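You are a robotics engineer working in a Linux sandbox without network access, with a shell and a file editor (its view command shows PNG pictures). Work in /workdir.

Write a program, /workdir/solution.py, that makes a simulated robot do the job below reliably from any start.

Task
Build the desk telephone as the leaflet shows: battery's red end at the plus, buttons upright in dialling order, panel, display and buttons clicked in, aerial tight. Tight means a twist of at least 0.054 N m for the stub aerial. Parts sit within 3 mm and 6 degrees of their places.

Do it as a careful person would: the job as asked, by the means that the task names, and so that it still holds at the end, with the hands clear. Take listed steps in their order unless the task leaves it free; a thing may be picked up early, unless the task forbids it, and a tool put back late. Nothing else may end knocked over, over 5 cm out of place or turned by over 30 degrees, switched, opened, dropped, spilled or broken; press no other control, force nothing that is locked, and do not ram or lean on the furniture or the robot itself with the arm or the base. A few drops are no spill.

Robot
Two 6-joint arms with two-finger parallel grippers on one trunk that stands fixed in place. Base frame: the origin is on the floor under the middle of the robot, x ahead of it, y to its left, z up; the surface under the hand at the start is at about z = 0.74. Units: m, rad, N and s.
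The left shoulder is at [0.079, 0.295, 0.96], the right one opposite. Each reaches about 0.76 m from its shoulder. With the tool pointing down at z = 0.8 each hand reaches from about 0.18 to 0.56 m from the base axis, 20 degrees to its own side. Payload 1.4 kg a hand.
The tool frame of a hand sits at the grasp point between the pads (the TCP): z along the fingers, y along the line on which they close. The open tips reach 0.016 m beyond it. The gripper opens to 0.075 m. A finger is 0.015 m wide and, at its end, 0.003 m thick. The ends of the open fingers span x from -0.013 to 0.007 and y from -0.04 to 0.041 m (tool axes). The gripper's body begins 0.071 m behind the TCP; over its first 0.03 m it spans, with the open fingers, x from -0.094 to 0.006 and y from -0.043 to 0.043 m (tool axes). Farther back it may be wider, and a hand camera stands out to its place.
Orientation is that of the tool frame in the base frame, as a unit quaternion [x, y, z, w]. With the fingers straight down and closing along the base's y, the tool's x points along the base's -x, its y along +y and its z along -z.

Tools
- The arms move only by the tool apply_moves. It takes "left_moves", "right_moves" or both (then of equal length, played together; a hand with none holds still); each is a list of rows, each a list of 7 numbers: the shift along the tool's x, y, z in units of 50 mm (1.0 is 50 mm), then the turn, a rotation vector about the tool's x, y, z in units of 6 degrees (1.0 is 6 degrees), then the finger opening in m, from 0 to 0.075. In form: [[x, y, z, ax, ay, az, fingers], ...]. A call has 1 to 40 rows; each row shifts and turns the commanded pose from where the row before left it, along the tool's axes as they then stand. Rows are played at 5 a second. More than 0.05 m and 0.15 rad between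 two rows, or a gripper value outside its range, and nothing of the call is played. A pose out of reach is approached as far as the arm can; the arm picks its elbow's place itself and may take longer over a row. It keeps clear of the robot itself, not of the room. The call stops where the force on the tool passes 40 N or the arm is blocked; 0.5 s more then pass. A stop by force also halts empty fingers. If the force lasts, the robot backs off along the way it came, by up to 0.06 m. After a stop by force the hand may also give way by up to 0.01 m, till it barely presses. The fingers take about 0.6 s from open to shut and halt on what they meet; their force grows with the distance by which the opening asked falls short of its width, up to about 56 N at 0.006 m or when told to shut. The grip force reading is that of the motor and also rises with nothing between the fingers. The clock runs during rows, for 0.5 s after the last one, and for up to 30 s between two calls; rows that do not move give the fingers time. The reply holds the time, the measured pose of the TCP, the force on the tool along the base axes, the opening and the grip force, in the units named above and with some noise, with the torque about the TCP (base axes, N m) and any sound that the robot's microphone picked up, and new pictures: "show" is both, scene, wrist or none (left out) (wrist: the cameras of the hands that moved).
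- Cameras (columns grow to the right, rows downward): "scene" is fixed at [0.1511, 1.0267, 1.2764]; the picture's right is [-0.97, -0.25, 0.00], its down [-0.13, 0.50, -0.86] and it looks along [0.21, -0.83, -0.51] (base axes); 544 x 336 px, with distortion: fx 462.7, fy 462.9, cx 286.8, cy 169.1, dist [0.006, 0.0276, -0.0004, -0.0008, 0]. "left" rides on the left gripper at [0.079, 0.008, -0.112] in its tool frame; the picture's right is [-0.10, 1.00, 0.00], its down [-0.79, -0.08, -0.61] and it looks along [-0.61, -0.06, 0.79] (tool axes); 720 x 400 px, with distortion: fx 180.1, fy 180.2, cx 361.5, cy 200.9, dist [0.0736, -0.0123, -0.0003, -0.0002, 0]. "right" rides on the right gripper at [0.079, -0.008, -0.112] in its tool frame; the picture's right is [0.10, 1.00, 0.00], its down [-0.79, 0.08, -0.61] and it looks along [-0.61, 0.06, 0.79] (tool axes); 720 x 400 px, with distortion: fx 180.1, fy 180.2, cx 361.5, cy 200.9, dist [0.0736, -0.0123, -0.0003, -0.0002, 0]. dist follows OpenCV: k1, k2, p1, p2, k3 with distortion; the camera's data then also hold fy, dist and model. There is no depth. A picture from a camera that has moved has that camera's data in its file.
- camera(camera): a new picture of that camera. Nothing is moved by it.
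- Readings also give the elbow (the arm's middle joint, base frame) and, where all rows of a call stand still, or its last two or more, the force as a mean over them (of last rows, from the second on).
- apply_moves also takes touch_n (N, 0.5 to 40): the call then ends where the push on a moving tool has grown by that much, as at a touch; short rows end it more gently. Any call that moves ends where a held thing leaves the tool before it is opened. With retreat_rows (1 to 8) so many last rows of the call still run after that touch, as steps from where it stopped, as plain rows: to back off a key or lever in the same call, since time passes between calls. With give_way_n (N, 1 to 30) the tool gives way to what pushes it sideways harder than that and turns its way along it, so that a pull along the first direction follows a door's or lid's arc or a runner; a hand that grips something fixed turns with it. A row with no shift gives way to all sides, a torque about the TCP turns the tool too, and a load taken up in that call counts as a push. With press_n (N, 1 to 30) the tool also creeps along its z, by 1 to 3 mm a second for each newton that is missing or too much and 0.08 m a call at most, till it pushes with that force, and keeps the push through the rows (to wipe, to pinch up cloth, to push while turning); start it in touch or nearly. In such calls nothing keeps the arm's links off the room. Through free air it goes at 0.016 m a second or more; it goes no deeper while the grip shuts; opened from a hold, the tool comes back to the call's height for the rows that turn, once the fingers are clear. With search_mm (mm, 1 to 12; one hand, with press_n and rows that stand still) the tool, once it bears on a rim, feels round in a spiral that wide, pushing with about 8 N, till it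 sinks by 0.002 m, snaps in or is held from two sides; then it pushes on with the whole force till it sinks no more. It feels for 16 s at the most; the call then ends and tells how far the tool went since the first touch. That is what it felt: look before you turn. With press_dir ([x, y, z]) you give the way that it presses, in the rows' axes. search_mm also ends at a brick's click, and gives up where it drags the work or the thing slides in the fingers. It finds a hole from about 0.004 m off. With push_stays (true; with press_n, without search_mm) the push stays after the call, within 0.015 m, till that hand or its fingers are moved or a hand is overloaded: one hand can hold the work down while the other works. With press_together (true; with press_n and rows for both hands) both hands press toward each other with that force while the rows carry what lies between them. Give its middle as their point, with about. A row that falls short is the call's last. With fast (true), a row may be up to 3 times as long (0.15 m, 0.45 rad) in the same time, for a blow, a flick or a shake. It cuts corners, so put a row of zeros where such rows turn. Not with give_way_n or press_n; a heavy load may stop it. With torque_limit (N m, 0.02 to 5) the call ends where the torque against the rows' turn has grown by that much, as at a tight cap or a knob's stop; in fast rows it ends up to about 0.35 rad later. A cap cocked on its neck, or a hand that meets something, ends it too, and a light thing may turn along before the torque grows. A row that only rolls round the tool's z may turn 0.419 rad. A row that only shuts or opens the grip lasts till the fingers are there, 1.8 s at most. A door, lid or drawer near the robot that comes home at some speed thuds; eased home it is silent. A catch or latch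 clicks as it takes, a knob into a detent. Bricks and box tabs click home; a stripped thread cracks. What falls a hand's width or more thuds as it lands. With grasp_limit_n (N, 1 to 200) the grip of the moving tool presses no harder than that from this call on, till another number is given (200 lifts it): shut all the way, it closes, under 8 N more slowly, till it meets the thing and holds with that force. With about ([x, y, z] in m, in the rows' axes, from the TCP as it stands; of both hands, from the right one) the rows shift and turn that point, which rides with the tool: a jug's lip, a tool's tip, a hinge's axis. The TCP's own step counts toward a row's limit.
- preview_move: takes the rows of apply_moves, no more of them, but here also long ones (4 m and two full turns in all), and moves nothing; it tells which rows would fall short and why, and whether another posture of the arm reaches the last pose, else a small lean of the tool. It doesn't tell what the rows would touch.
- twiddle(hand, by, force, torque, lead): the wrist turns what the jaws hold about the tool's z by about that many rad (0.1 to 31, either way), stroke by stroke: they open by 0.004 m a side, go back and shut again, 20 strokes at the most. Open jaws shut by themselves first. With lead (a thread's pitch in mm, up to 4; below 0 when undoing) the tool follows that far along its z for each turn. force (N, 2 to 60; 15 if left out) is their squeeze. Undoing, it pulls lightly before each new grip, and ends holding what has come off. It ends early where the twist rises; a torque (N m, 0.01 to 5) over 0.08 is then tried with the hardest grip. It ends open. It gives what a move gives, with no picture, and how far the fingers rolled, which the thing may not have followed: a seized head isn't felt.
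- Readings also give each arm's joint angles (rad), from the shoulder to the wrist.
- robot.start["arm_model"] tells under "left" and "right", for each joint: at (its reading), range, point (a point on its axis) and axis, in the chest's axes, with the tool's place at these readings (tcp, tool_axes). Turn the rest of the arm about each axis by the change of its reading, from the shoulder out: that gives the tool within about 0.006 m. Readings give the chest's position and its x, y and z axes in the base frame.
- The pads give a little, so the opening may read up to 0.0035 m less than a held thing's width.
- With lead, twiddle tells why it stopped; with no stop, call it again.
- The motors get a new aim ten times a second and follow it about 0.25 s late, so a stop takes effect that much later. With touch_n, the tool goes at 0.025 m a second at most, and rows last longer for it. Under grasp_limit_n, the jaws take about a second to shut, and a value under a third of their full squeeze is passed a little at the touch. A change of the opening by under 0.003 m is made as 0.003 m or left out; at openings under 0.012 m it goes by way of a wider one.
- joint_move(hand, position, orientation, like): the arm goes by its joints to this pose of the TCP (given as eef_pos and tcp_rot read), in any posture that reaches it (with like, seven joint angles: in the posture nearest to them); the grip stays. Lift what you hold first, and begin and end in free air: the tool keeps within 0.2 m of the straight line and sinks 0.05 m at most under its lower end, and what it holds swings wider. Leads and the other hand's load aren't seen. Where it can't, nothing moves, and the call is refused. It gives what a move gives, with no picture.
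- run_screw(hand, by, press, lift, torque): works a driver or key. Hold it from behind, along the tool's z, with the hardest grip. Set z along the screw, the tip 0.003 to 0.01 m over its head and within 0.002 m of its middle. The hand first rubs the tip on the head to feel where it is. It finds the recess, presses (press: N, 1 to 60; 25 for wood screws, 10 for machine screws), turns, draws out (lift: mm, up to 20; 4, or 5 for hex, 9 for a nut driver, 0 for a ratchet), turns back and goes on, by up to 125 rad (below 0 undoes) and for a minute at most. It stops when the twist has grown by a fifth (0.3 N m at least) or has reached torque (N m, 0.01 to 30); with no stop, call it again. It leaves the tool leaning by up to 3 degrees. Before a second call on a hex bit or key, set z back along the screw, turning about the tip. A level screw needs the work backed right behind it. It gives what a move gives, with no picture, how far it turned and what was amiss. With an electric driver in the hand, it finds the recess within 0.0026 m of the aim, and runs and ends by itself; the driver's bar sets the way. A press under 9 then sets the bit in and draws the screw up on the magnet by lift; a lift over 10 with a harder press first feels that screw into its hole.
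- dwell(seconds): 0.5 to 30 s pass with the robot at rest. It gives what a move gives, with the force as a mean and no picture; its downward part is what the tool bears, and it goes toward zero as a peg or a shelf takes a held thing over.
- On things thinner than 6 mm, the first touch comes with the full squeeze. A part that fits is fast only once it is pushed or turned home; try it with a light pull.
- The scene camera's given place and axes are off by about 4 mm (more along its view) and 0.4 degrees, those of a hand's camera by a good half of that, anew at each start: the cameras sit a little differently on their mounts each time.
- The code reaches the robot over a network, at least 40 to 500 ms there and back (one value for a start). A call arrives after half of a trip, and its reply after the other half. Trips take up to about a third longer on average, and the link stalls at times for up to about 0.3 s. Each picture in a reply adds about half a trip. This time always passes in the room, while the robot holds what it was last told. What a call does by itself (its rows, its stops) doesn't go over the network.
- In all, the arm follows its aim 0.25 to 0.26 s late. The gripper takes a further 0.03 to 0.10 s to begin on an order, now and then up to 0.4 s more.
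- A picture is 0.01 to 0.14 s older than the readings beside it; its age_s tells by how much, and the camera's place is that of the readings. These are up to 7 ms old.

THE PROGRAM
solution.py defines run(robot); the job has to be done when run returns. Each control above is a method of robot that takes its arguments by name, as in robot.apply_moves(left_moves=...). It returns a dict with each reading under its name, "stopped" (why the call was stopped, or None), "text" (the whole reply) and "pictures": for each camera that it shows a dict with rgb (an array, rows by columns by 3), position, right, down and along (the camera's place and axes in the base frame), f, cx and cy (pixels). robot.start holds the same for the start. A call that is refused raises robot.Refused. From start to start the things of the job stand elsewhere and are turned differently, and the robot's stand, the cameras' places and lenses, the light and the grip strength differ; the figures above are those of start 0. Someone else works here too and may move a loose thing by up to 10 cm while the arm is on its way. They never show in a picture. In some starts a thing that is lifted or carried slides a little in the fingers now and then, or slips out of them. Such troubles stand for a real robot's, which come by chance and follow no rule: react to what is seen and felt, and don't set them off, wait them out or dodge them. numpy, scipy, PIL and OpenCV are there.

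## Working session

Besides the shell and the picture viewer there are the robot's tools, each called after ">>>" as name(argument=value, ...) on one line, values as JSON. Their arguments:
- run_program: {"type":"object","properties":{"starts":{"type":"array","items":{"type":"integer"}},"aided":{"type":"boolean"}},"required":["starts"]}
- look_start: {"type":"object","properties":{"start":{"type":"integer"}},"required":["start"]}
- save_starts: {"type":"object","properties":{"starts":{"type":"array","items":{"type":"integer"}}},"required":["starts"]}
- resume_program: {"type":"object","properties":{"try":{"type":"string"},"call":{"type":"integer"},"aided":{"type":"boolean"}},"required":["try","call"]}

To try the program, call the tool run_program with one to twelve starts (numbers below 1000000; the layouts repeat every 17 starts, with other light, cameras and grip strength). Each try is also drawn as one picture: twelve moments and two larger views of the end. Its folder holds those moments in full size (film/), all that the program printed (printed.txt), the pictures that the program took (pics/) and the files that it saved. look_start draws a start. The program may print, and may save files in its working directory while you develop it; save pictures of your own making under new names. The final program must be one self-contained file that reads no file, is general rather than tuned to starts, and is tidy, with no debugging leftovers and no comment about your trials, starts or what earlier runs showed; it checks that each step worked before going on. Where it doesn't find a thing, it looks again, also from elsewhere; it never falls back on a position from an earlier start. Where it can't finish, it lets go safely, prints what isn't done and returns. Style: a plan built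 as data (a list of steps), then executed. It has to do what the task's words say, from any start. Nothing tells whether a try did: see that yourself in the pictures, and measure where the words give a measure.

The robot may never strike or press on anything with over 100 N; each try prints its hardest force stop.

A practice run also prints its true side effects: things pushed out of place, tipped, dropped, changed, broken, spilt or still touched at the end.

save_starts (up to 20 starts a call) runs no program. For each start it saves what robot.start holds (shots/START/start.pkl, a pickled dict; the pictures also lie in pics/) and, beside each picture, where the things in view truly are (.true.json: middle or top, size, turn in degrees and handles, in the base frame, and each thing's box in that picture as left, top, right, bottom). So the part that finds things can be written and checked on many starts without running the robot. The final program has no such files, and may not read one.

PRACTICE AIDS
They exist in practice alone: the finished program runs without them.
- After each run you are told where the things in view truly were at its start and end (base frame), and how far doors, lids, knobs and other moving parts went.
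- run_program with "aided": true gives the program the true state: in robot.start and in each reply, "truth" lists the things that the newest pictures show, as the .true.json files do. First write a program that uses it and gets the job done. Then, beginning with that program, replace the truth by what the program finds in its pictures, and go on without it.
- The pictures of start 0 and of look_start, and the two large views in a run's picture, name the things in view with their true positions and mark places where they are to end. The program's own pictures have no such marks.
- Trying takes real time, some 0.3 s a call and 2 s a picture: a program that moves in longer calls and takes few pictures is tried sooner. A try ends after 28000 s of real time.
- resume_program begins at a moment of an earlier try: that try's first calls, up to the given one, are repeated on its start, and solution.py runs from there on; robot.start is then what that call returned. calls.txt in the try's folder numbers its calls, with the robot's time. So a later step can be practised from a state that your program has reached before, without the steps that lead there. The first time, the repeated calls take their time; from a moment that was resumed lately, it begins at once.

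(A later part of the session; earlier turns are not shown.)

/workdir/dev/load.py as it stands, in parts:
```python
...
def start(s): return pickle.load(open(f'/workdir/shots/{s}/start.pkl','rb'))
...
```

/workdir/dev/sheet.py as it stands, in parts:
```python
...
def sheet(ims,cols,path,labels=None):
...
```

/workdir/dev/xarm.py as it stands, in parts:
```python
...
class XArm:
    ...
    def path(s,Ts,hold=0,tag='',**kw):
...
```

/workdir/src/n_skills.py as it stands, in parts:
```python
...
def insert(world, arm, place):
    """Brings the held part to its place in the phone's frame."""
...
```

```bash
cd /workdir; export OMP_NUM_THREADS=1 OPENBLAS_NUM_THREADS=1; python dev/check.py 176:0.355,0.076,168 177:0.435,-0.003,-134 178:0.437,-0.031,-179 179:0.417,0.044,168 180:0.483,0.156,-177 181:0.385,0.025,-119; ls runs/059_start181; head -c 1500 runs/059_start181/calls.txt; grep -c . runs/059_start181/calls.txt; grep -n -i "click" runs/059_start181/calls.txt | head
```

```text
calls.txt
film
film.png
pics
printed.txt
solution.py
1 2.5 s apply_moves
2 5.0 s apply_moves
3 5.8 s apply_moves
4 9.0 s apply_moves
5 9.8 s apply_moves
6 13.3 s apply_moves
7 14.1 s apply_moves
8 17.8 s apply_moves
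9 18.7 s apply_moves
10 24.4 s apply_moves
11 25.2 s apply_moves
12 29.0 s apply_moves
13 29.8 s apply_moves
14 32.6 s apply_moves
15 33.4 s apply_moves
16 38.6 s apply_moves
17 40.8 s apply_moves
18 41.6 s apply_moves
19 44.7 s apply_moves
20 45.5 s apply_moves
21 49.1 s apply_moves
22 49.8 s apply_moves
23 53.5 s apply_moves
24 54.3 s apply_moves
25 60.0 s apply_moves
26 60.8 s apply_moves
27 64.6 s apply_moves
28 65.4 s apply_moves
29 68.2 s apply_moves
30 69.0 s apply_moves
31 102.3 s apply_moves
32 107.0 s apply_moves
33 107.8 s apply_moves
34 109.2 s apply_moves
35 110.4 s apply_moves
36 112.0 s apply_moves
37 112.8 s apply_moves
38 113.8 s apply_moves
39 115.8 s apply_moves
40 116.6 s apply_moves
41 117.9 s apply_moves
42 119.1 s apply_moves
43 120.5 s apply_moves
44 121.3 s apply_moves
45 122.1 s apply_moves
46 123.5 s apply_moves
47 129.7 s apply_moves
48 130.4 s apply_moves
49 131.8 s apply_moves
50 133.0 s apply_moves
51 134.6 s apply_moves
52 135.4 s apply_moves
53 136.3 s apply_moves
54 143.2 s apply_moves
55 143.9 s apply_moves
56 145.3 s apply_moves
57 146.1 s apply_moves
58 148.4 s apply_moves
59 150.6 s apply_moves
60 151.8 s apply_moves
61 153.2 s apply_moves
62 154.0 s apply_moves
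63 155.6 s apply_moves
64 157.8 s apply_moves
65 158.7 s apply_moves
66 159.5 s apply_moves
67 160.7 s apply_moves
68 872
```

View /tmp/a.png

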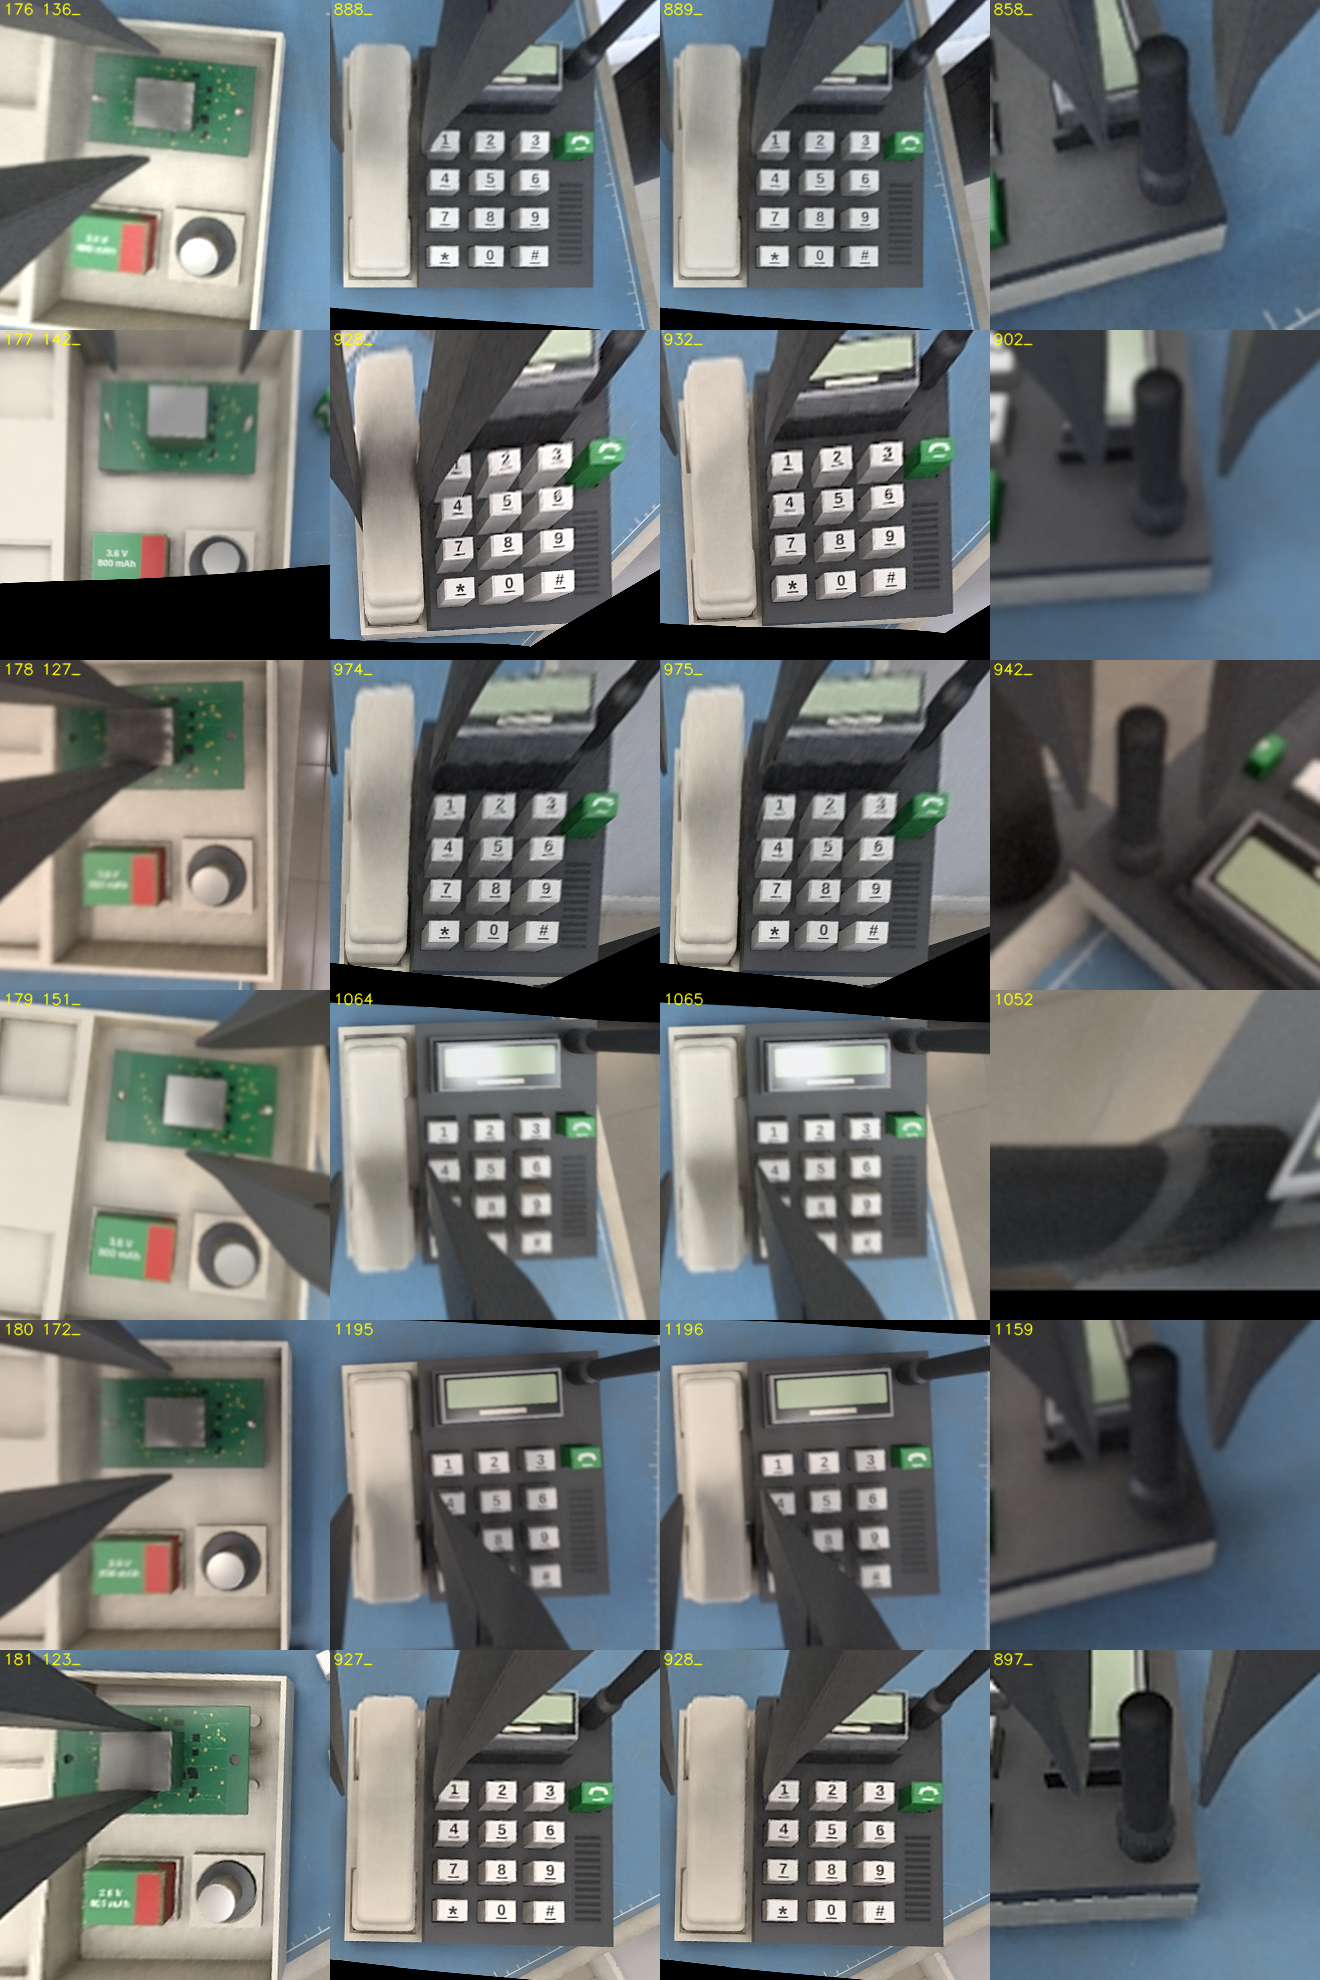

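```bash
cd /workdir; ls src; grep -n "def .*panel" -A3 solution.py | head -80; ls runs/059_start181/pics | sed -n 235,340p | tr '\n' ' '
```

```text
a_geo.py
b_shape.py
c_chain.py
d_view.py
e_hand.py
f_calib.py
g_parts.py
h_arm.py
i_room.py
j_world.py
k_find.py
ka_read.py
l_route.py
m_look.py
n_skills.py
o_plan.py
778:def panel_shape():
779-    shape = Shape()
780-    shape.loop(rectangle(0, 0, 132, 180), 14, (0, 1), (1, 0))
781-    shape.loop(rectangle(0, 0, 132, 180), 4.4, (1, 0), (1, 0), weight=0.3)
431_right.json 431_right.png 434_right.json 434_right.png 439_right.json 439_right.png 440_right.json 440_right.png 442_right.json 442_right.png 447_right.json 447_right.png 450_right.json 450_right.png 455_right.json 455_right.png 456_right.json 456_right.png 458_right.json 458_right.png 463_right.json 463_right.png 466_right.json 466_right.png 469_right.json 469_right.png 479_right.json 479_right.png 480_right.json 480_right.png 482_right.json 482_right.png 486_right.json 486_right.png 489_right.json 489_right.png 495_right.json 495_right.png 496_right.json 496_right.png 498_right.json 498_right.png 503_right.json 503_right.png 506_right.json 506_right.png 511_right.json 511_right.png 512_right.json 512_right.png 515_right.json 515_right.png 520_right.json 520_right.png 523_right.json 523_right.png 525_right.json 525_right.png 537_right.json 537_right.png 538_right.json 538_right.png 542_left.json 542_left.png 547_left.json 547_left.png 550_left.json 550_left.png 555_left.json 555_left.png 557_left.json 557_left.png 562_left.json 562_left.png 565_left.json 565_left.png 568_left.json 568_left.png 575_left.json 575_left.png 582_left.json 582_left.png 583_left.json 583_left.png 585_left.json 585_left.png 593_right.json 593_right.png 597_right.json 597_right.png 601_right.json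 601_right.png 603_right.json 603_right.png 613_right.json 613_right.png 614_right.json 614_right.png 616_right.json 616_right.png 620_right.json 620_right.png 623_right.json 623_right.png 625_right.json 625_right.png 
```

```bash
cd /workdir; cat dev/check.py; cat dev/mk.sh; ls dev
```

```text
"check.py run:x,y,yaw …: level top views of the open phone (battery), the keypad and a side view of the aerial, from a try's own pictures"
import sys,glob,json,cv2,numpy as np,importlib.util
sys.path.insert(0,'/workdir/dev'); from sheet import sheet
spec=importlib.util.spec_from_file_location('m','/workdir/runs/058_start170/solution.py'); m=importlib.util.module_from_spec(spec); spec.loader.exec_module(m)
ims=[];labels=[]
for arg in sys.argv[1:]:
    run,p=arg.split(':'); x,y,yaw=map(float,p.split(',')); P=m.flat_pose(x,y,0.746,yaw)
    fs=sorted(glob.glob(f'/workdir/runs/*_start{run}/pics/*.png'),key=lambda f:(f.split('/')[3],int(f.split('/')[-1].split('_')[0])))
    fs=[f for f in fs if f.split('/')[3]==fs[-1].split('/')[3] and 'scene' not in f]
    def view(f): return m.View({**json.load(open(f[:-3]+'json')),'rgb':cv2.imread(f)[...,::-1]})
    def top(v,z,c,r,n=330):
        g=np.dstack([*np.meshgrid(np.linspace(c[0]-r,c[0]+r,n),np.linspace(c[1]+r,c[1]-r,n)),np.full((n,n),z)])*1e-3
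        return cv2.remap(v.rgb,v.project(m.apply(P,g)).astype(np.float32),None,cv2.INTER_CUBIC)
    def colours(im):
        r,g,b=np.moveaxis(im.astype(float)+8,2,0); return ((r>1.8*g)&(r>1.8*b)).mean(),((g>1.35*r)&(g>1.15*b)).mean()
    def near(v,c): return np.linalg.norm(v.T[:3,3]-m.apply(P,np.array(c)*1e-3))
    vs=[view(f) for f in fs[:110]]
    sc=[(min(colours(top(v,17,(2,-42),40,60))[0],0.05)*colours(top(v,12,(29,44),45,60))[1]*(near(v,(2,-42,17))<0.25),k) for k,v in enumerate(vs)]
    k=max(sc)[1]; ims.append(top(vs[k],14,(20,0),100)); labels.append(run+' '+fs[k].split('/')[-1][:4])
    late=[view(f) for f in fs[-4:]]
    for v,f in zip(late[-2:],fs[-2:]):
        ims.append(top(v,43,(10,0),115)); labels.append(f.split('/')[-1][:4])
    best=None
    for f in fs[-9:-3]:
        v=view(f); c=m.apply(P,np.array([79,74,45])*1e-3)
        if near(v,(79,74,45))<0.2: best=v,f,c
    if best:
        v,f,c=best; u,w=v.project(c[None])[0].astype(int); im=np.pad(v.rgb,((55,55),(55,55),(0,0)))[w:w+110,u:u+110][::-1,::-1]
        ims.append(cv2.resize(im,(330,330),interpolation=cv2.INTER_CUBIC)); labels.append(f.split('/')[-1][:4])
    else: ims.append(ims[-1]*0); labels.append('')
sheet([(255*(i/255.)**.75).astype(np.uint8) for i in ims],4,'/tmp/a.png',labels)
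#!/bin/bash
# mk.sh [dev files]: development build;  mk.sh final: the clean one
cd /workdir
if [ "$1" = final ]; then cat src/*.py | grep -v '#D$' > solution.py
else cat src/*.py > solution.py; printf '\n\nmain = run\n' >> solution.py; cat "$@" dev/harness.py >> solution.py; fi
python -m py_compile solution.py
at_trouble.py
ba.py
ba0.py
c_drops.py
calls.py
check.py
data.py
ex1.py
ex10.py
ex11.py
ex12.py
ex2.py
ex3.py
ex4.py
ex5.py
ex6.py
ex7.py
ex8.py
ex9.py
exlib.py
g_collect.py
g_collect8.py
g_make.py
grips.py
harness.py
held_collect.py
ins.py
kin0.py
known0.py
lib0.py
load.py
mk.sh
models.py
n.sh
pv.py
r_collect.py
r_eval.py
replay.py
resume.sh
save.sh
sheet.py
snap.py
state.py
t_drift.py
t_drift2.py
t_drop.py
t_eight.py
t_false.py
t_find.py
t_fing.py
t_fing2.py
t_hand.py
t_heap.py
t_held.py
t_held2.py
t_held3.py
t_held4.py
t_lag.py
t_lag2.py
t_look.py
t_over.py
t_ph.py
t_plan.py
t_rails.py
t_read.py
t_sup.py
t_why.py
t_why2.py
t_why3.py
track.py
tw_lib.py
tw_lib2.py
v5.py
vis0.py
widths.py
x_aer.py
x_drop.py
x_flip.py
x_slip.py
x_slip2.py
xarm.py
```

```bash
cd /workdir; cat src/o_plan.py
```

```text
# ---------------------------------------------------------------- the job

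def place_base(world):
    """Sets the base where the hands get at all its seats."""
    account(world)
    base, goal = world.phone, bench_place(world)
    for _ in range(4 * (goal is not None)):
        hop = first_hop(world, base, goal, False)
        take(world, base, hop)
        set_down(world, hop.arm, hop.end @ base.kind.tools[hop.grip if hop.release is None else hop.release])
        account(world)
        if hop.release is None:
            return


def seat_part(world, name):
    """Brings a part into its seat, by way of as many fresh grips as that takes.

    A button's sides are easily mistaken, so one that has lain aslant or needs many grips is sought afresh.
    """
    for count in range(1, 9):
        account(world)
        if world.parts[name].kind is BUTTON:
            study(world, name)
        part = world.parts[name]
        try:
            hop = first_hop(world, part, world.phone.T @ part.seat)
        except Stuck:
            if part.perched or not turn_in_place(world, part):
                dislodge(world, part)
            continue
        note('hop', name, '%.2f' % hop.cost, hop.release, hop.rise, np.round(part.margins))  #D
        place = inverse(world.phone.T) @ hop.end
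        take(world, part, hop)
        if hop.release is None:
            insert(world, hop.arm, place)
            if part.push:
                hop.arm.press(part.push)
            return leave(world, part, hop.arm)
        doubtful = part.kind is BUTTON and (part.perched or count % 3 == 0)
        set_down(world, hop.arm, hop.end @ part.kind.tools[hop.release])
        if doubtful:
            part.lose(part.middle)
    raise Trouble(f"the {name} does not come to lie as it is needed")


def fit(world, name):
    """Seats a part and, if it is of the sort that clicks in, sees that it does. Once it has, it is left alone."""
    if not world.sounds.clicked:
        seat_part(world, name)
    part = world.parts[name]
    if part.push and not world.sounds.clicked:
        click_in(world, part)
    world.join(part)


def withdraw(world):
    recover(world)
    for arm in world.arms.values():
        world.travel(arm, RESTS[arm.side])


Step = collections.namedtuple("Step", "title action arguments", defaults=[()])
PLAN = [Step("find the mat", World.find_mat), Step("find the parts", survey), Step("set the base in place", place_base),
        *(Step(f"fit the {name}", fit, (name,)) for name in ("speaker", "battery", "board", "panel", "display")),
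        *(Step(f"fit button {key}", fit, ("button " + key,)) for key in ["call", *"123456789*0#"]),
        Step("stand the aerial on its stud", fit, ("aerial",)), Step("screw the aerial tight", screw_on),
        Step("lay the handset in its cradle", fit, ("handset",)), Step("take the hands clear", withdraw)]


def carry_out(world, step):
    """Tries a step a few times, freeing the hands in between, whatever has gone wrong. Returns whether it is done."""
    for attempt in range(12):
        world.daring = min(attempt // 3, 2)
        try:
            if attempt:
                recover(world)
            step.action(world, *step.arguments)
            return True
        except Exception as trouble:
            if not isinstance(trouble, (Trouble, world.robot.Refused)): note('CRASH', traceback.format_exc()); print('CRASH')  #D
            print(f"Trouble on the way to {step.title}: {trouble}.")
            note('TROUBLE', step.title, trouble)  #D
    return False


def run(robot):
    world = World(robot)
    for done, step in enumerate(PLAN):
        if not carry_out(world, step):
            carry_out(world, PLAN[-1])
            print("Not done:", "; ".join(step.title for step in PLAN[done:]))
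            return
    print("The telephone is built.")
```

```bash
cd /workdir; cat src/n_skills.py | head -420
```

```text
# ---------------------------------------------------------------- taking, setting down and fitting

TIGHT = 0.085  # the twist (N m) that the aerial is given, safely over the 0.054 asked for
THREAD = 6 * np.pi  # about how far (rad) it turns till then
RUN_UP = 4


def overlap_of(part, T, tool):
    """How far the fingers reach down past the top of a part at T."""
    return apply(T, part.shape.hull)[:, 2].max() - apply(tool, hand_points(0)[0])[:, 2].min()


def headroom(part, T, tool):
    """How far the tool has to rise for the fingers to be well above a part at T."""
    return max(HOVER, overlap_of(part, T, tool) + 0.02)


def roomy(world, arm, tool, opening):
    """An opening of the fingers, widened as far as they have room at that pose of the tool."""
    relief = world.relief(arm)
    free = np.array([relief.over("fine", tool[None], hand_points(round(opening / MM) + more)[0])[0]
                     for more in range(0, 21, 4)])
    steps = np.argmin(np.r_[free > min(free[0] - 0.0002, 0.002), False])
    return min(OPEN, opening + 0.004 * max(steps - 2, 0))


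def reach_for(world, arm, part, grip, opening):
    """Brings the open fingers round a lying part, with the tool at `grip` in the part's frame.

    They keep well inside the board's edges, which overhang its rails.
    """
    clear_way(world, arm)
    arm.opening = opening if part.kind is BOARD else roomy(world, arm, part.T @ grip, opening)
    world.travel(arm, shift(z=headroom(part, part.T, part.T @ grip)) @ part.T @ grip)
    before = part.T
    support = world.refit(part, [world.look(arm)], as_before=True)
    note(' take', part.name, arm.side, 'lean %.0f' % angle_between(arm.T[:3, 2], -UP), 'sup %.2f' % support, mmdeg(gap(part.T, before)))  #D
    part.misses = 1
    if support < 0.45 * world.strictness:
        part.T = before
        raise Trouble(f"the {part.name} is not where it was")
    goal = shift(z=0.0015 * (part.fumbles % (3 if part.perched else 2))) @ part.T @ grip
    part.fumbles += 1
    above = shift(z=overlap_of(part, part.T, goal) + 0.002) @ goal
    arm.step(above)
    arm.settle(above, 2.0, 1.2)
    arm.step(goal)
    arm.settle(goal, 1.3, 1.5)


def take(world, part, hop):
    """Grips a lying part, learns how it sits in the fingers and lifts it a little."""
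    arm, width, grip = hop.arm, part.kind.widths[hop.grip], part.kind.tools[hop.grip]
    part.T = hop.start
    world.sounds.clear()
    reach_for(world, arm, part, shift(*hop.rise * part.T[2, :3]) @ grip,
              width + (0.03 if part.kind is AERIAL and part.T[2, 2] > 0.9 else 0.012))
    e = mmdeg(gap(arm.T, part.T @ grip))  #D
    arm.set_fingers(0, 4)
    if not -0.004 < arm.width - width < 0.0015:
        raise Trouble(f"the fingers missed the {part.name}")
    view = world.look(arm)
    off = gap(inverse(arm.T) @ part.T @ grip, np.eye(4)) * [1, 0, 1, 0, 1, 0]
    arm.held, arm.grip, arm.hold = part, hop.grip, nudge(np.eye(4), off) @ inverse(grip)
    level = np.r_[np.cross(arm.T[2, :3], [0, 1, 0]), 0, 0, 0] * 1.5 * MM
    H = arm.hold  #D
    upright = np.r_[arm.T[2, :3], 0, 0, 0] * np.sqrt(arm.calibration.truth(arm.read)[1][2, 2])
    arm.hold, arm.clearness = arm.fit_held(view, arm.hold,
                                           spread(0.3, 0.4) + np.outer(level, level) + np.outer(upright, upright))
    note('   grip', e, 'w %.1f' % (arm.width / MM), 'sup %.2f' % arm.clearness, mmdeg(gap(arm.hold, H)), 'sz %.2f' % (arm.calibration.truth(arm.read)[1][2, 2] ** .5 / MM))  #D
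    if arm.clearness < 0.36 and part.fumbles < 3:
        let_go(world, arm, 0.012)
        raise Trouble(f"the {part.name} sits badly in the fingers")
    part.fumbles, part.fallen = 0, False
    arm.lift(0.025)


def let_go(world, arm, spare):
    part = arm.held
    opening = max(arm.width, part.kind.widths[arm.grip]) + spare + 0.018 * (part.kind is AERIAL)
    opening = roomy(world, arm, arm.T, opening)
    arm.ease()
    arm.held = None
    arm.set_fingers(opening)
    if part.kind is OVERTURNED[HANDSET]:
        arm.step(arm.T @ shift(z=-0.025))
    arm.lift(headroom(part, arm.T @ arm.hold, arm.T))


def set_down(world, arm, tool):
    """Sets the held part down on the mat, with the tool about at that pose, and sees how it has come to lie."""
    part = arm.held

    def resting(T):
        lowest = min(apply(T @ arm.hold, part.shape.hull)[:, 2].min(), apply(T, hand_points(0)[0])[:, 2].min())
        return shift(z=MAT_TOP - lowest) @ T

    world.travel(arm, shift(z=0.02) @ resting(tool))
    arm.watch_held(world.look(arm))
    arm.step(shift(z=0.004) @ resting(tool))
    if arm.push < 10:
        arm.step(shift(z=-0.0005) @ resting(arm.T))
    note('   put', 'z %.1f' % ((arm.T[2, 3] - resting(arm.T)[2, 3]) / MM), arm.push, 'tilt %.0f' % angle_between((arm.T @ arm.hold)[:3, 2], UP))  #D
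    part.T, part.perched, part.raised, part.misses = laid_flat(part.shape, arm.T @ arm.hold), False, 0.0, 1
    part.trust(4)
    let_go(world, arm, 0.012)
    if part.T[2, 2] > 0.5 and part.kind.stages:
        return part.lose(part.middle)
    if part.T[2, 2] > 0.5:
        best = part.evidence.max(1, keepdims=True)
        part.evidence, part.margins = np.maximum(part.evidence, best - CERTAIN / 2), (0, 0)
    expected = part.T
    support = world.refit(part, [world.look(arm)])
    part.misses = int(support < 0.5 or apart(part.T, expected, 6.5, 15))
    note('   lies %.2f' % support, mmdeg(gap(part.T, expected)))  #D


def turn_in_place(world, part):
    """Pinches a long part askew where no hand can take it squarely, and turns it to point at that hand's shoulder.
    Returns whether there was a way to do so."""
    arms, kind, middle = list(world.arms.values()), part.kind, part.middle

    def about(degrees):
        return shift(*middle) @ spin("z", degrees) @ shift(*-middle)

    skews = np.repeat([-45, -35, -25, -15, 15, 25, 35, 45], len(kind.twins))
    poses = np.array([about(skew) for skew in skews]) @ part.T @ np.tile(kind.twins, (8, 1, 1))
    costs = np.array([effort(world, arm, world.relief(arm, but=[part]), kind, poses, 0.04) for arm in arms])
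    costs += abs(skews[:, None]) / 100
    a, k, grip = np.unravel_index(costs.argmin(), costs.shape)
    arm, outward, tool = arms[a], middle - arms[a].chain.points[0], poses[k] @ kind.tools[grip]
    turn = wrap(np.degrees(np.arctan2(outward[1], outward[0])) - yaw_of(tool), 180) + 0.2 * skews[k]
    if not np.isfinite(costs.min()) or abs(skews[k] + turn) < 25:
        return False
    reach_for(world, arm, part, inverse(part.T) @ tool, kind.widths[grip] + 0.04)
    arm.set_fingers(0, 5)
    note('   turn', skews[k], turn, arm.width, kind.widths[grip])  #D
    part.lose(middle)
    part.fumbles, start = 0, arm.T
    for share in (0.3, 0.6, 0.9, 1):
        arm.step(shift(z=0.004 * (share < 1)) @ about(share * turn) @ start, rest=1)
    arm.set_fingers(arm.width + 0.02)
    arm.lift(0.05)
    return True


def dislodge(world, part):
    """Pinches a part that lies wedged or aslant wherever the fingers have room, and sets it down in the open."""
    arms, kind, relief = list(world.arms.values()), makeshift(part), world.relief(None, but=[part])
    spots = grid(np.arange(-0.13, 0.1, 0.02), np.arange(-0.38, 0.39, 0.02)) + world.mat.T[:2, 3] - part.middle[:2]
    places = np.array([shift(*spot) @ grounded(part.shape, part.T) for spot in spots])
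    crowding = (relief.over("links", places, part.shape.bulk) < 0) + np.linalg.norm(spots, axis=1)
    free = [k for k in np.argsort(crowding) if relief.over("coarse", places[[k]], part.shape.bulk)[0] > 0][:80:2]
    costs = np.array([effort(world, arm, world.relief(arm, but=[part]), kind, np.r_[[part.T], places[free]], 0.006)
                      for arm in arms])
    costs = costs[:, :1] + costs[:, 1:] + crowding[free, None]
    if not np.isfinite(costs).any():
        part.lose(part.middle)
        raise Trouble(f"no hand can get at the {part.name}")
    a, k, grip = np.unravel_index(costs.argmin(), costs.shape)
    note('   dislodge', costs.min(), kind.widths[grip], places[free[k]][:3, 3])  #D
    arm = arms[a]
    reach_for(world, arm, part, kind.tools[grip], kind.widths[grip] + 0.006)
    arm.set_fingers(0, 5)
    arm.held, arm.hold, arm.grip, arm.clearness = part, inverse(arm.T) @ part.T, part.kind.widths.argmin(), 0.0
    arm.lift(0.03)
    set_down(world, arm, places[free[k]] @ kind.tools[grip])
    part.fallen = True
    part.lose(apply(places[free[k]], part.shape.middle))


def insert(world, arm, place):
    """Brings the held part to its place in the phone's frame."""
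    part, phone = arm.held, world.phone
    home = min(part.depth - 0.0022, 0.003)

    def above(height):
        return shift(z=height) @ phone.T @ place @ inverse(arm.hold)

    def is_in(off, slack=0.0):
        return (off[2] < min(home + slack, part.depth - 0.0015)
                and np.hypot(*off[:2]) < np.clip(part.depth - off[2] - 0.001, 0.002, 0.0045))

    def sight(pushed=False):
        if not arm.watch_held(world.look(arm), range(-8 * pushed, 13)):
            raise Trouble(f"the {part.name} is no longer seen in the fingers")
        if phone.misses:
            raise Trouble("the base is not where it was")
        note('    sight off', mmdeg(gap(arm.T @ arm.hold, phone.T @ place)), 'push', arm.push)  #D

    world.travel(arm, above(part.depth + 0.016))
    sight()
    for attempt in range(5):
        arm.step(above(part.depth + 0.005), 0.008 * (attempt > 0))
        sight(attempt > 0)
        n = world.robot.n  #D
        arm.settle(above(part.depth + 0.003), 0.6, 0.8, arm.hold[:3, 3])
        note('    settled in', world.robot.n - n, mmdeg(gap(arm.T @ arm.hold, above(part.depth + 0.003) @ arm.hold)))  #D
        arm.step(shift(z=arm.error(above(part.depth - 0.0055), arm.hold[:3, 3])[2]) @ arm.T)
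        note('    kin', mmdeg(gap(arm.T @ arm.hold, above(0) @ arm.hold)), extra(arm.reply))  #D
        arm.feel(phone.T @ place, is_in)
        if world.sounds.clicked:
            return
        view, hold = world.look(arm, False), arm.hold
        arm.watch_held(view, () if attempt % 2 else range(-8, 1))
        off = gap(view.T @ inverse(arm.mount) @ arm.hold, phone.T @ place)
        note('    sight off', mmdeg(off), 'push', arm.push)  #D
        if world.sounds.clicked or is_in(off, 0.0005 + 0.0007 * attempt):
            return
        arm.hold = hold
        arm.lift(max(0.012, part.depth + 0.006 - off[2]))
    raise Trouble(f"the {part.name} does not go in")


def leave(world, part, arm):
    """Lets go of a part in its seat and makes sure, if need be from several sides, that it has stayed there."""
    phone = world.phone
    part.T, part.perched = phone.T @ part.seat, True
    part.trust(3)
    let_go(world, arm, 0.007)
    views = [world.look(arm)]
    while True:
        part.T = phone.T @ part.seat
        support = world.refit(part, views, 4)
        off = np.sqrt(3 * np.mean(apply(part.T - phone.T @ part.seat, part.shape.points) ** 2))
        note('   done', part.name, '%.2f' % support, mmdeg(gap(part.T, phone.T @ part.seat)), '%.1f' % (off / MM), world.sounds)  #D
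        if world.sounds.clicked or support > BORNE_OUT and off < 0.0027:
            return
        view = look_at(world, part.middle[None], before=views) if len(views) < 3 else None
        if not view:
            part.misses = int(support < 0.5)
            raise Trouble(f"the {part.name} has not stayed in its seat")
        views.append(view)


def click_in(world, part):
    """Presses on a part in its seat with the shut fingertips till it clicks."""
    arms, poses = list(world.arms.values()), world.phone.T @ part.seat @ part.spot @ SPOT.twins
    reliefs = [world.relief(arm, but=[part]) for arm in arms]
    costs = np.array([effort(world, arm, relief, SPOT, poses, 0.0, True) for arm, relief in zip(arms, reliefs)])
    if not np.isfinite(costs.min()):
        raise Trouble(f"no hand can press on the {part.name}")
    a, twin, grip = np.unravel_index(costs.argmin(), costs.shape)
    arm, touch = arms[a], inverse(world.phone.T) @ poses[twin] @ SPOT.tools[grip]
    clear_way(world, arm)
    arm.opening = 0.0
    world.travel(arm, shift(z=HOVER) @ world.phone.T @ touch)
    for force in (part.push + 4, part.push + 11):
        world.look(arm)
        arm.step(shift(z=0.012) @ world.phone.T @ touch)
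        arm.settle(shift(z=0.007) @ world.phone.T @ touch, 1.5, 3)
        arm.step(shift(z=-0.006) @ arm.T)
        arm.press(force)
        arm.lift(HOVER)
        if world.sounds.clicked:
            return
    part.forget_sign()
    raise Trouble(f"the {part.name} does not click in")


def widest_stroke(world, aerial):
    """The arm that has most room to turn the aerial, and its tool's poses in the phone's frame, in clockwise order."""
    arms, seats = list(world.arms.values()), (world.phone.T @ aerial.seat)[None]
    costs = np.array([stroke_efforts(world, arm, world.relief(arm), seats)[:, 0] for arm in arms])
    if not np.isfinite(costs.min()):
        raise Trouble("no hand can turn the aerial")
    a, span, twin = np.unravel_index(costs.argmin(), costs.shape)
    note('  strokes', arms[a].side, SPANS[span], costs.min())  #D
    first = aerial.seat @ AERIAL.twins[::-1][twin]
    return arms[a], [first @ spin("z", -degrees) @ AERIAL.tools[0] for degrees in np.arange(0, SPANS[span] + 1, 2.5)]


def stroke(world, arm, tools, lag):
    """Grips the aerial afresh and turns it slowly through the tool's poses, but no farther than till it is tight.

    The open fingers first run up through a few of the poses, so that the joints' friction is steady when the twist is
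    felt. `lag`, by which the aim has to lead there, is kept up to date. Returns how far (rad) the aerial has turned,
    and whether the twist stopped it.
    """
    phone = world.phone

    def aims(poses):
        return [nudge(arm.calibration.reading(phone.T @ tool), lag) for tool in poses]

    for _ in range(4):
        turn = wrap(yaw_of(arm.T) - yaw_of(phone.T @ tools[0]))
        arm.command(aims([tools[0] @ spin("z", -share * turn) for share in (0.75, 0.5, 0.25)] + tools[:RUN_UP + 1]))
        world.look(arm)
        error = arm.error(phone.T @ tools[RUN_UP], (0, 0, TIP))
        note('   run up', (error / MM).round(1))  #D
        if np.linalg.norm(error * [1, 1, 0.5]) < 0.002:
            break
        lag[:3] += 0.8 * error
    arm.set_fingers(0, 4)
    if abs(arm.width - AERIAL.widths[0]) > 0.004:
        raise Trouble("the fingers missed the aerial")
    start, stopped = arm.T, False
    t0 = arm.reply[arm.side + '_wrist_torque'][2]  #D
    try:
        arm.command(aims(tools[RUN_UP + 1:]), torque_limit=TIGHT)
    except Halted:
        stopped = "torque" in str(arm.reply["stopped"])
    turned = wrap(yaw_of(start) - yaw_of(arm.T)) * DEG
    note('   stroke', '%.2f' % turned, '%.1f' % (world.parts['aerial'].screwed + turned), arm.width, t0, arm.reply[arm.side + '_wrist_torque'][2], arm.reply[arm.side + '_force'], str(arm.reply['stopped'])[:18], world.sounds)  #D
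    arm.set_fingers(AERIAL.widths[0] + 0.018)
    return turned, stopped


def screw_on(world):
    """Turns the aerial down on its stud, stroke by stroke, till several fresh grips in a row can turn it no farther."""
    aerial, phone = world.parts["aerial"], world.phone
    account(world)
    arm, tools = widest_stroke(world, aerial)
    rise, middle = shift(z=headroom(aerial, aerial.seat, tools[0])), tools[len(tools) // 2]
    clear_way(world, arm)
    arm.opening = AERIAL.widths[0] + 0.03
    world.travel(arm, rise @ phone.T @ middle)
    world.look(arm)
    arm.step(rise @ phone.T @ middle)
    arm.step(phone.T @ middle)
    lag, balks = gap(arm.aim, arm.read), 0
    for _ in range(15 + 600 // (len(tools) - RUN_UP)):
        turned, stopped = stroke(world, arm, tools, lag)
        aerial.screwed += turned
        balks = balks + 1 if stopped and turned < 0.2 else 0
        if balks >= (3 if aerial.screwed > THREAD - 1 else 6):
            return arm.lift(rise[2, 3])
    raise Trouble("the aerial does not come tight")


def put_aside(world, arm):
    """Sets the held part down at the nearest free place, or else where it was taken from."""
    part = arm.held
    arm.lift(0.025)
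    tool, part.T = part.T @ inverse(arm.hold), arm.T @ arm.hold
    places = free_places(world, world.relief(None), part)
    if len(places):
        costs, grips = toppling(part.kind, effort(world, arm, world.relief(arm), part.kind, places, 0.012))
        costs = costs[:, arm.grip] + np.linalg.norm(places[:, :2, 3] - part.T[:2, 3], axis=1)
        if np.isfinite(costs.min()):
            tool = places[costs.argmin()] @ part.kind.tools[grips[costs.argmin(), arm.grip]]
    set_down(world, arm, tool)


def recover(world):
    """Frees the hands after trouble: what they still hold is set down, and what they have lost counts as astray."""
    for arm in world.arms.values():
        if arm.held and world.sounds.clicked:
            let_go(world, arm, 0.007)
        elif arm.holding:
            put_aside(world, arm)
        elif arm.held:
            part, arm.held = arm.held, None
            part.fallen = True
            part.lose(apply(arm.T @ arm.hold, part.shape.middle))
        if arm.T[2, 3] < MAT_TOP + 0.1:
            arm.ease()
            arm.set_fingers(max(arm.opening, arm.width + 0.008))
            arm.lift(0.04)
```

```bash
cd /workdir; ls runs/059_start181/pics | grep png | sort -n | sed -n 40,80p | tr '\n' ' '; cat dev/sheet.py; grep -n "class Sounds" -A30 solution.py; grep -h "keypad panel middle" -r runs/*/printed.txt | head -2
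```

```text
123_right.png 125_right.png 135_right.png 139_right.png 140_right.png 143_right.png 145_right.png 147_right.png 150_right.png 153_left.png 157_left.png 161_left.png 163_left.png 170_left.png 180_left.png 181_left.png 185_right.png 190_right.png 194_right.png 196_right.png 206_right.png 212_right.png 213_right.png 217_left.png 222_left.png 226_left.png 231_left.png 232_left.png 234_left.png 237_right.png 242_right.png 245_right.png 247_right.png 256_right.png 262_right.png 263_right.png 266_left.png 275_right.png 279_right.png 283_right.png 285_right.png import pickle,cv2,numpy as np
def pics(run):
    out=[]
    for tag,side,cp,cR,r in pickle.load(open(f'/workdir/runs/{run}/log.pkl','rb')):
        if side in r.get('pictures',{}): out.append((tag,side,r))
    return out
def sheet(ims,cols,path,labels=None):
    h=max(i.shape[0] for i in ims);w=max(i.shape[1] for i in ims)
    rows=-(-len(ims)//cols);S=np.zeros((rows*h,cols*w,3),np.uint8)
    for k,i in enumerate(ims):
        i=np.ascontiguousarray(i[...,::-1] if i.ndim==3 else np.dstack([i]*3))
        if labels is not None: cv2.putText(i,str(labels[k]),(3,14),0,0.5,(0,255,255),1,cv2.LINE_AA)
        S[k//cols*h:k//cols*h+i.shape[0],k%cols*w:k%cols*w+i.shape[1]]=i
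    cv2.imwrite(path,S)
1015:class Sounds(list):
1016-    """The words for what has been heard since a part was last taken up."""
1017-
1018-    @property
1019-    def clicked(self):
1020-        return self.count("snap") + self.count("click") > self.count("pop")
1021-
1022-
1023-def tool_reading(reply, side):
1024-    return pose(reply[side + "_eef_pos"], Rotation.from_quat(reply[side + "_tcp_rot"]).as_matrix())
1025-
1026-
1027-class Arm:
1028-    """One arm. `T` is where its tool truly is; `read` and `aim` are its measured and its commanded pose.
1029-
1030-    The part that is `held` by its `grip` lies at `hold` in the tool's frame, where pictures show it with `clearness`.
1031-    """
1032-
1033-    def __init__(self, robot, side, sounds):
1034-        start = robot.start
1035-        self.robot, self.side, self.sounds = robot, side, sounds
1036-        self.chain = Chain(start["arm_model"][side], pose(start["chest position"], np.array(start["chest axes"]).T))
1037-        self.calibration = Calibration(self.chain)
1038-        self.take(start)
1039-        self.aim, self.opening = self.read, OPEN
1040-        self.mount = inverse(self.read) @ View(start["pictures"][side]).T
1041-        self.held = self.hold = self.grip = self.clearness = None
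1042-        self.mat_tone = np.log([90, 120, 155])
1043-
1044-    def take(self, reply):
1045-        self.reply = reply
```

```bash
cd /workdir; python - <<'E'
import sys,cv2
sys.path.insert(0,'dev'); from sheet import sheet
n=['135_right','139_right','140_right','143_right','145_right','147_right','150_right','153_left','163_left','170_left','180_left','181_left']
ims=[cv2.imread(f'runs/059_start181/pics/{k}.png')[...,::-1][0:300,130:600] for k in n]
sheet(ims,3,'/tmp/a.png',n)
E
```

```text
(no output)
```

View /tmp/a.png

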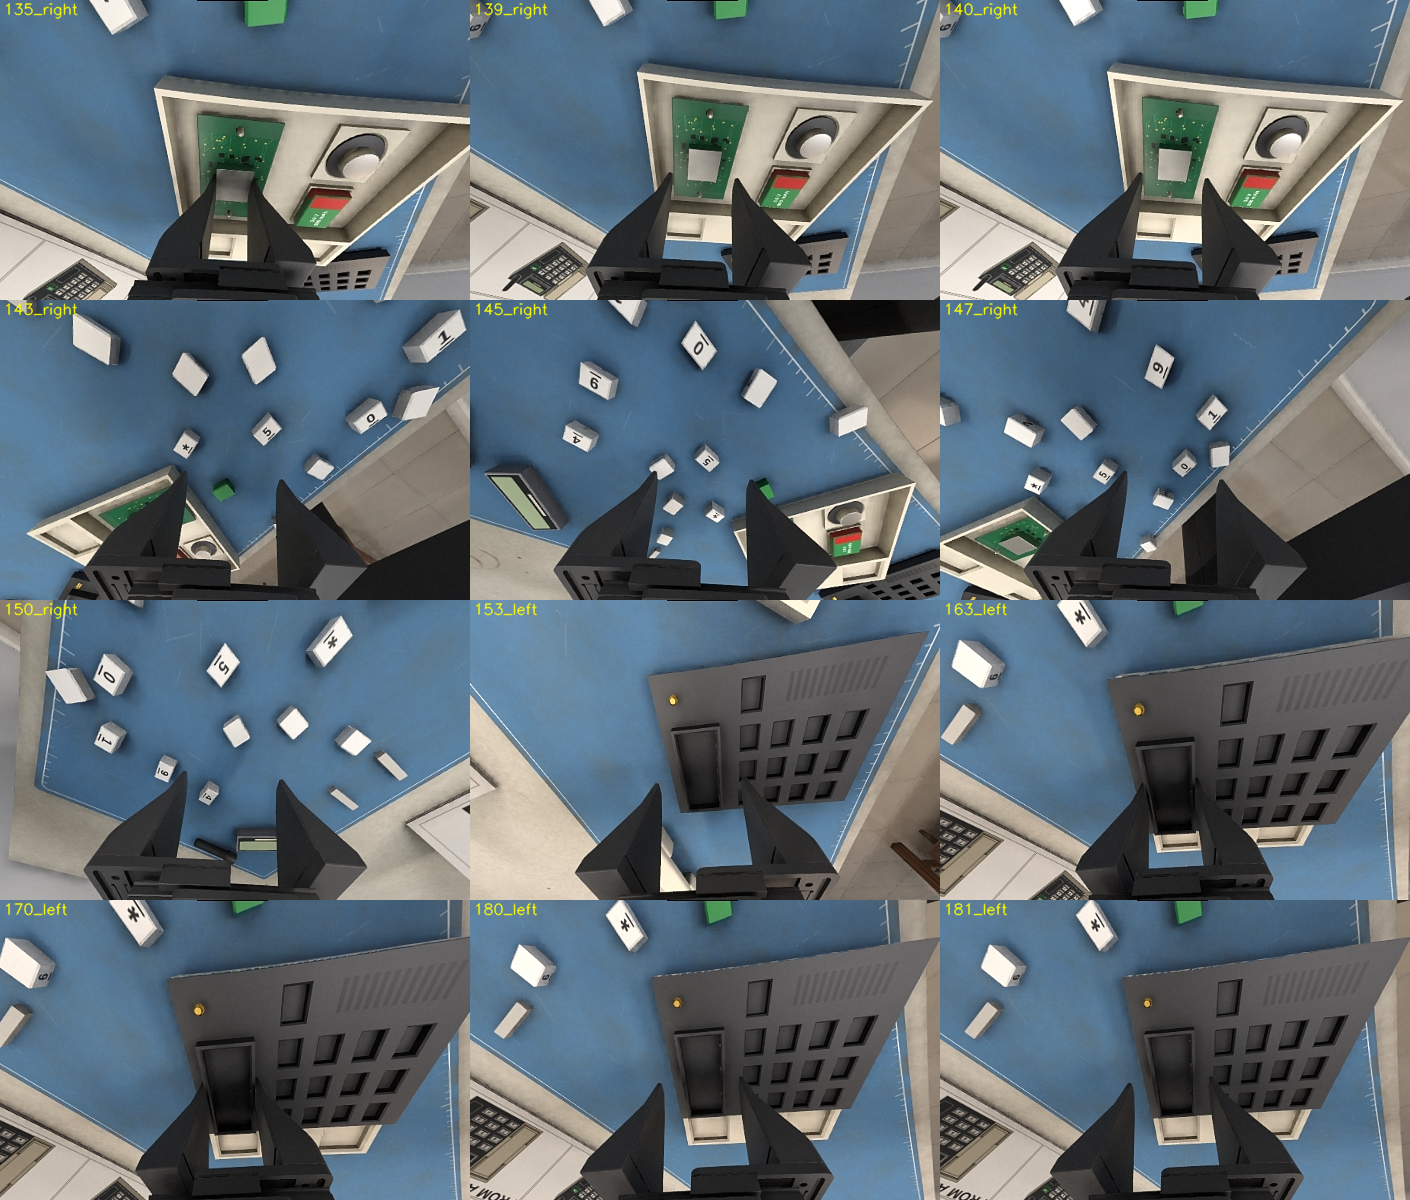

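```bash
cd /workdir; sed -n 163,184p runs/059_start181/calls.txt; ls shots | head -3; f=$(ls shots/*/pics/*scene*.true.json | head -1); head -c 700 $f; echo; grep -n "def press" -A22 solution.py; grep -n "def feel" -A45 solution.py; grep -n "def command" -A40 solution.py
```

```text
163 328.9 s apply_moves
164 329.7 s apply_moves
165 331.2 s apply_moves
166 331.9 s apply_moves
167 334.5 s apply_moves
168 336.7 s apply_moves
169 337.9 s apply_moves
170 339.3 s apply_moves
171 340.6 s apply_moves
172 342.0 s apply_moves
173 343.4 s apply_moves
174 344.8 s apply_moves
175 345.6 s apply_moves
176 347.3 s apply_moves
177 348.7 s apply_moves
178 349.9 s apply_moves
179 351.7 s apply_moves
180 352.5 s apply_moves
181 353.3 s apply_moves
182 354.5 s apply_moves
183 364.1 s apply_moves
184 369.3 s apply_moves
0
1
10
{"time_s": 0.0, "things": [{"name": "telephone base", "centre": [0.381, 0.135, 0.758], "size": [0.19, 0.18, 0.024], "yaw": -94.0, "tilt": 0, "foot_top_z": [0.746, 0.77], "box": [233, 129, 335, 188]}, {"name": "phone cell pack", "centre": [0.211, 0.363, 0.752], "size": [0.046, 0.032, 0.012], "yaw": -109.0, "tilt": 0, "foot_top_z": [0.746, 0.758], "box": [332, 218, 360, 242]}, {"name": "round loudspeaker", "centre": [0.425, 0.558, 0.753], "size": [0.036, 0.036, 0.014], "yaw": -55.0, "tilt": 0, "foot_top_z": [0.746, 0.761], "box": [179, 277, 202, 297]}, {"name": "main circuit board", "centre": [0.498, -0.075, 0.759], "size": [0.1, 0.056, 0.011], "yaw": -90.0, "tilt": 0, "foot_top_z": [0.754, 0.
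1181:    def press(self, force):
1182-        """Pushes down in steps, up to that force or till something clicks."""
1183-        start, depth = self.aim, 0.0
1184-        downward = gap(self.calibration.reading(shift(z=-0.01) @ self.T), self.read) / 0.01
1185-        while not self.sounds.clicked and self.push < force - 1 and depth < 0.035:
1186-            depth += np.clip((force - self.push) / 3000, 0.0015, 0.004)
1187-            self.command([nudge(start, downward * depth)], 3)
1188-
1189-    def feel(self, seat, is_in):
1190-        """Bears on what the held part has met, and sways toward its seat and then to one side after another, till
1191-        its offset from the seat says that it `is_in`."""
1192-        def offset():
1193-            return (self.T @ self.hold - seat)[:3, 3]
1194-
1195-        self.press(8)
1196-        homeward, swayed = -offset() * [1, 1, 0], np.zeros(3)
1197-        sways = apply(spin("z", yaw_of(self.T)), np.c_[SWAYS, np.zeros(len(SWAYS))] * MM)
1198-        for sway in (unit(homeward) * min(np.linalg.norm(homeward) + 0.003, 0.006), *sways):
1199-            if self.sounds.clicked or is_in(offset()):
1200-                break
1201-            self.command([shift(*sway - swayed + (self.push - 7) / 2500 * UP) @ self.aim], 2)
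1202-            swayed = sway
1203-            self.press(7)
1189:    def feel(self, seat, is_in):
1190-        """Bears on what the held part has met, and sways toward its seat and then to one side after another, till
1191-        its offset from the seat says that it `is_in`."""
1192-        def offset():
1193-            return (self.T @ self.hold - seat)[:3, 3]
1194-
1195-        self.press(8)
1196-        homeward, swayed = -offset() * [1, 1, 0], np.zeros(3)
1197-        sways = apply(spin("z", yaw_of(self.T)), np.c_[SWAYS, np.zeros(len(SWAYS))] * MM)
1198-        for sway in (unit(homeward) * min(np.linalg.norm(homeward) + 0.003, 0.006), *sways):
1199-            if self.sounds.clicked or is_in(offset()):
1200-                break
1201-            self.command([shift(*sway - swayed + (self.push - 7) / 2500 * UP) @ self.aim], 2)
1202-            swayed = sway
1203-            self.press(7)
1204-        if swayed.any():
1205-            self.command([shift(*-swayed / 2) @ self.aim], 2)
1206-
1207-    def ease(self):
1208-        """Takes back most of a push, but never so much that the hand pulls."""
1209-        if self.push > 5:
1210-            self.command([nudge(self.read, gap(self.aim, self.read) * 4 / self.push)], 2)
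1211-
1212-
1213-# ---------------------------------------------------------------- keeping clear of things
1214-
1215-STAND = 0.16, 0.857  # how far ahead and how high the robot's own platform reaches
1216-TURRET = 0.066, 1.02  # how far from its axis and how high the hand has to keep off an arm's swivel
1217-
1218-
1219-class Relief:
1220-    """How high things stand over each millimetre of the table, also with every thing grown sideways."""
1221-
1222-    size = np.array([1100, 1500])
1223-    growths = {"exact": 0, "fine": 2, "coarse": 11, "links": 45}
1224-
1225-    def __init__(self, mat, bodies, columns=()):
1226-        self.origin = mat.T[:2, 3] - [0.6, 0.75]
1227-        ahead, left = np.ix_(*(self.origin[k] + np.arange(self.size[k]) * MM for k in (0, 1)))
1228-        x, y = ahead - mat.T[0, 3], left - mat.T[1, 3]
1229-        table = np.where((abs(x) < 0.175) & (abs(y) < 0.43), MAT_TOP, MAT_TOP - MAT_THICKNESS)
1230-        leaflet = np.clip((x - 0.21) * 1.75, 0, 0.28) * (abs(y) < 0.22)
1231-        wall, clutter, stand = 2.0 * (y < -0.565), 0.12 * (y > 0.58), 0.12 * ((ahead < STAND[0]) & (abs(left) < 0.44))
1232-        heights = (table + leaflet + wall + clutter + stand).astype(np.float32)
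1233-        outlines = [apply(body.T, corners) for body in bodies for corners in body.shape.corners] + list(columns)
1234-        for corners in sorted(outlines, key=lambda points: points[:, 2].max()):
1102:    def command(self, aims, rest=0, **options):
1103-        """Leads the commanded pose through the aims, in straight lines, and stays for `rest` rows."""
1104-        rows = []
1105-        for aim in aims:
1106-            start, change = self.aim, gap(aim, self.aim)
1107-            count = int(max(1, np.ceil(np.linalg.norm(change[:3]) / 0.047), np.ceil(np.linalg.norm(change[3:]) / 0.14)))
1108-            for k in range(count):
1109-                step = inverse(self.aim) @ nudge(start, change * (k + 1) / count)
1110-                along, about = step[:3, 3].round(4), rotvec(step).round(4)
1111-                rows.append([*(along / 0.05).tolist(), *(about / (6 * DEG)).tolist(), self.opening])
1112-                self.aim = self.aim @ pose(along, rotation(about))
1113-        rows += [[0, 0, 0, 0, 0, 0, self.opening]] * rest
1114-        for first in range(0, len(rows), 40):
1115-            self.take(self.robot.apply_moves(**{self.side + "_moves": rows[first:first + 40]}, **options))
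1116-            if self.reply["stopped"] or any("out of reach" in key for key in self.reply):
1117-                far, self.aim = apart(self.aim, self.read, 25, 7), self.read
1118-                if self.reply["stopped"] or far or first + 40 < len(rows):
1119-                    raise Halted(f"the {self.side} arm was held up: {self.reply['stopped'] or 'out of reach'}")
1120-            if self.held and not self.holding:
1121-                raise Trouble(f"the {self.held.name} has left the fingers")
1122-
1123-    def mend_aim(self):
1124-        """In free air: allows for rows that the robot has cut short, which leaves its aim about where the tool is."""
1125-        if apart(self.aim, self.read, 11, 3.5):
1126-            self.aim = self.read
1127-
1128-    def set_fingers(self, opening, rest=3):
1129-        self.opening = float(np.clip(opening, 0, OPEN))
1130-        self.command([], rest)
1131-
1132-    def step(self, T, rise=0.0, rest=2):
1133-        """Moves the aim by what lies between the tool and a true pose nearby.
1134-
1135-        With `rise` it comes down from that far above, so that the joints' friction acts alike every time.
1136-        """
1137-        target = self.calibration.reading(T)
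1138-        if self.chain.solve(target)[1] < -0.12:
1139-            raise Trouble(f"the {self.side} arm can't reach there")
1140-        aim = nudge(self.aim, gap(target, self.read))
1141-        if np.linalg.norm(gap(aim, target)[:3]) > 0.022:
1142-            raise Trouble(f"something is in the {self.side} hand's way")
```

```bash
cd /workdir; cp solution.py /workdir/old/final_27c80f.py; cat > solution.py <<'E'
def run(robot):
    print(robot.start["text"][:1500])
    seen = {}
    for camera in ("scene", "left", "right"):
        for thing in robot.camera(camera=camera).get("truth", []):
            seen[thing["name"]] = thing
    for thing in seen.values():
        print({k: v for k, v in thing.items() if k not in ("box",)})
E
```

```text
(no output)
```

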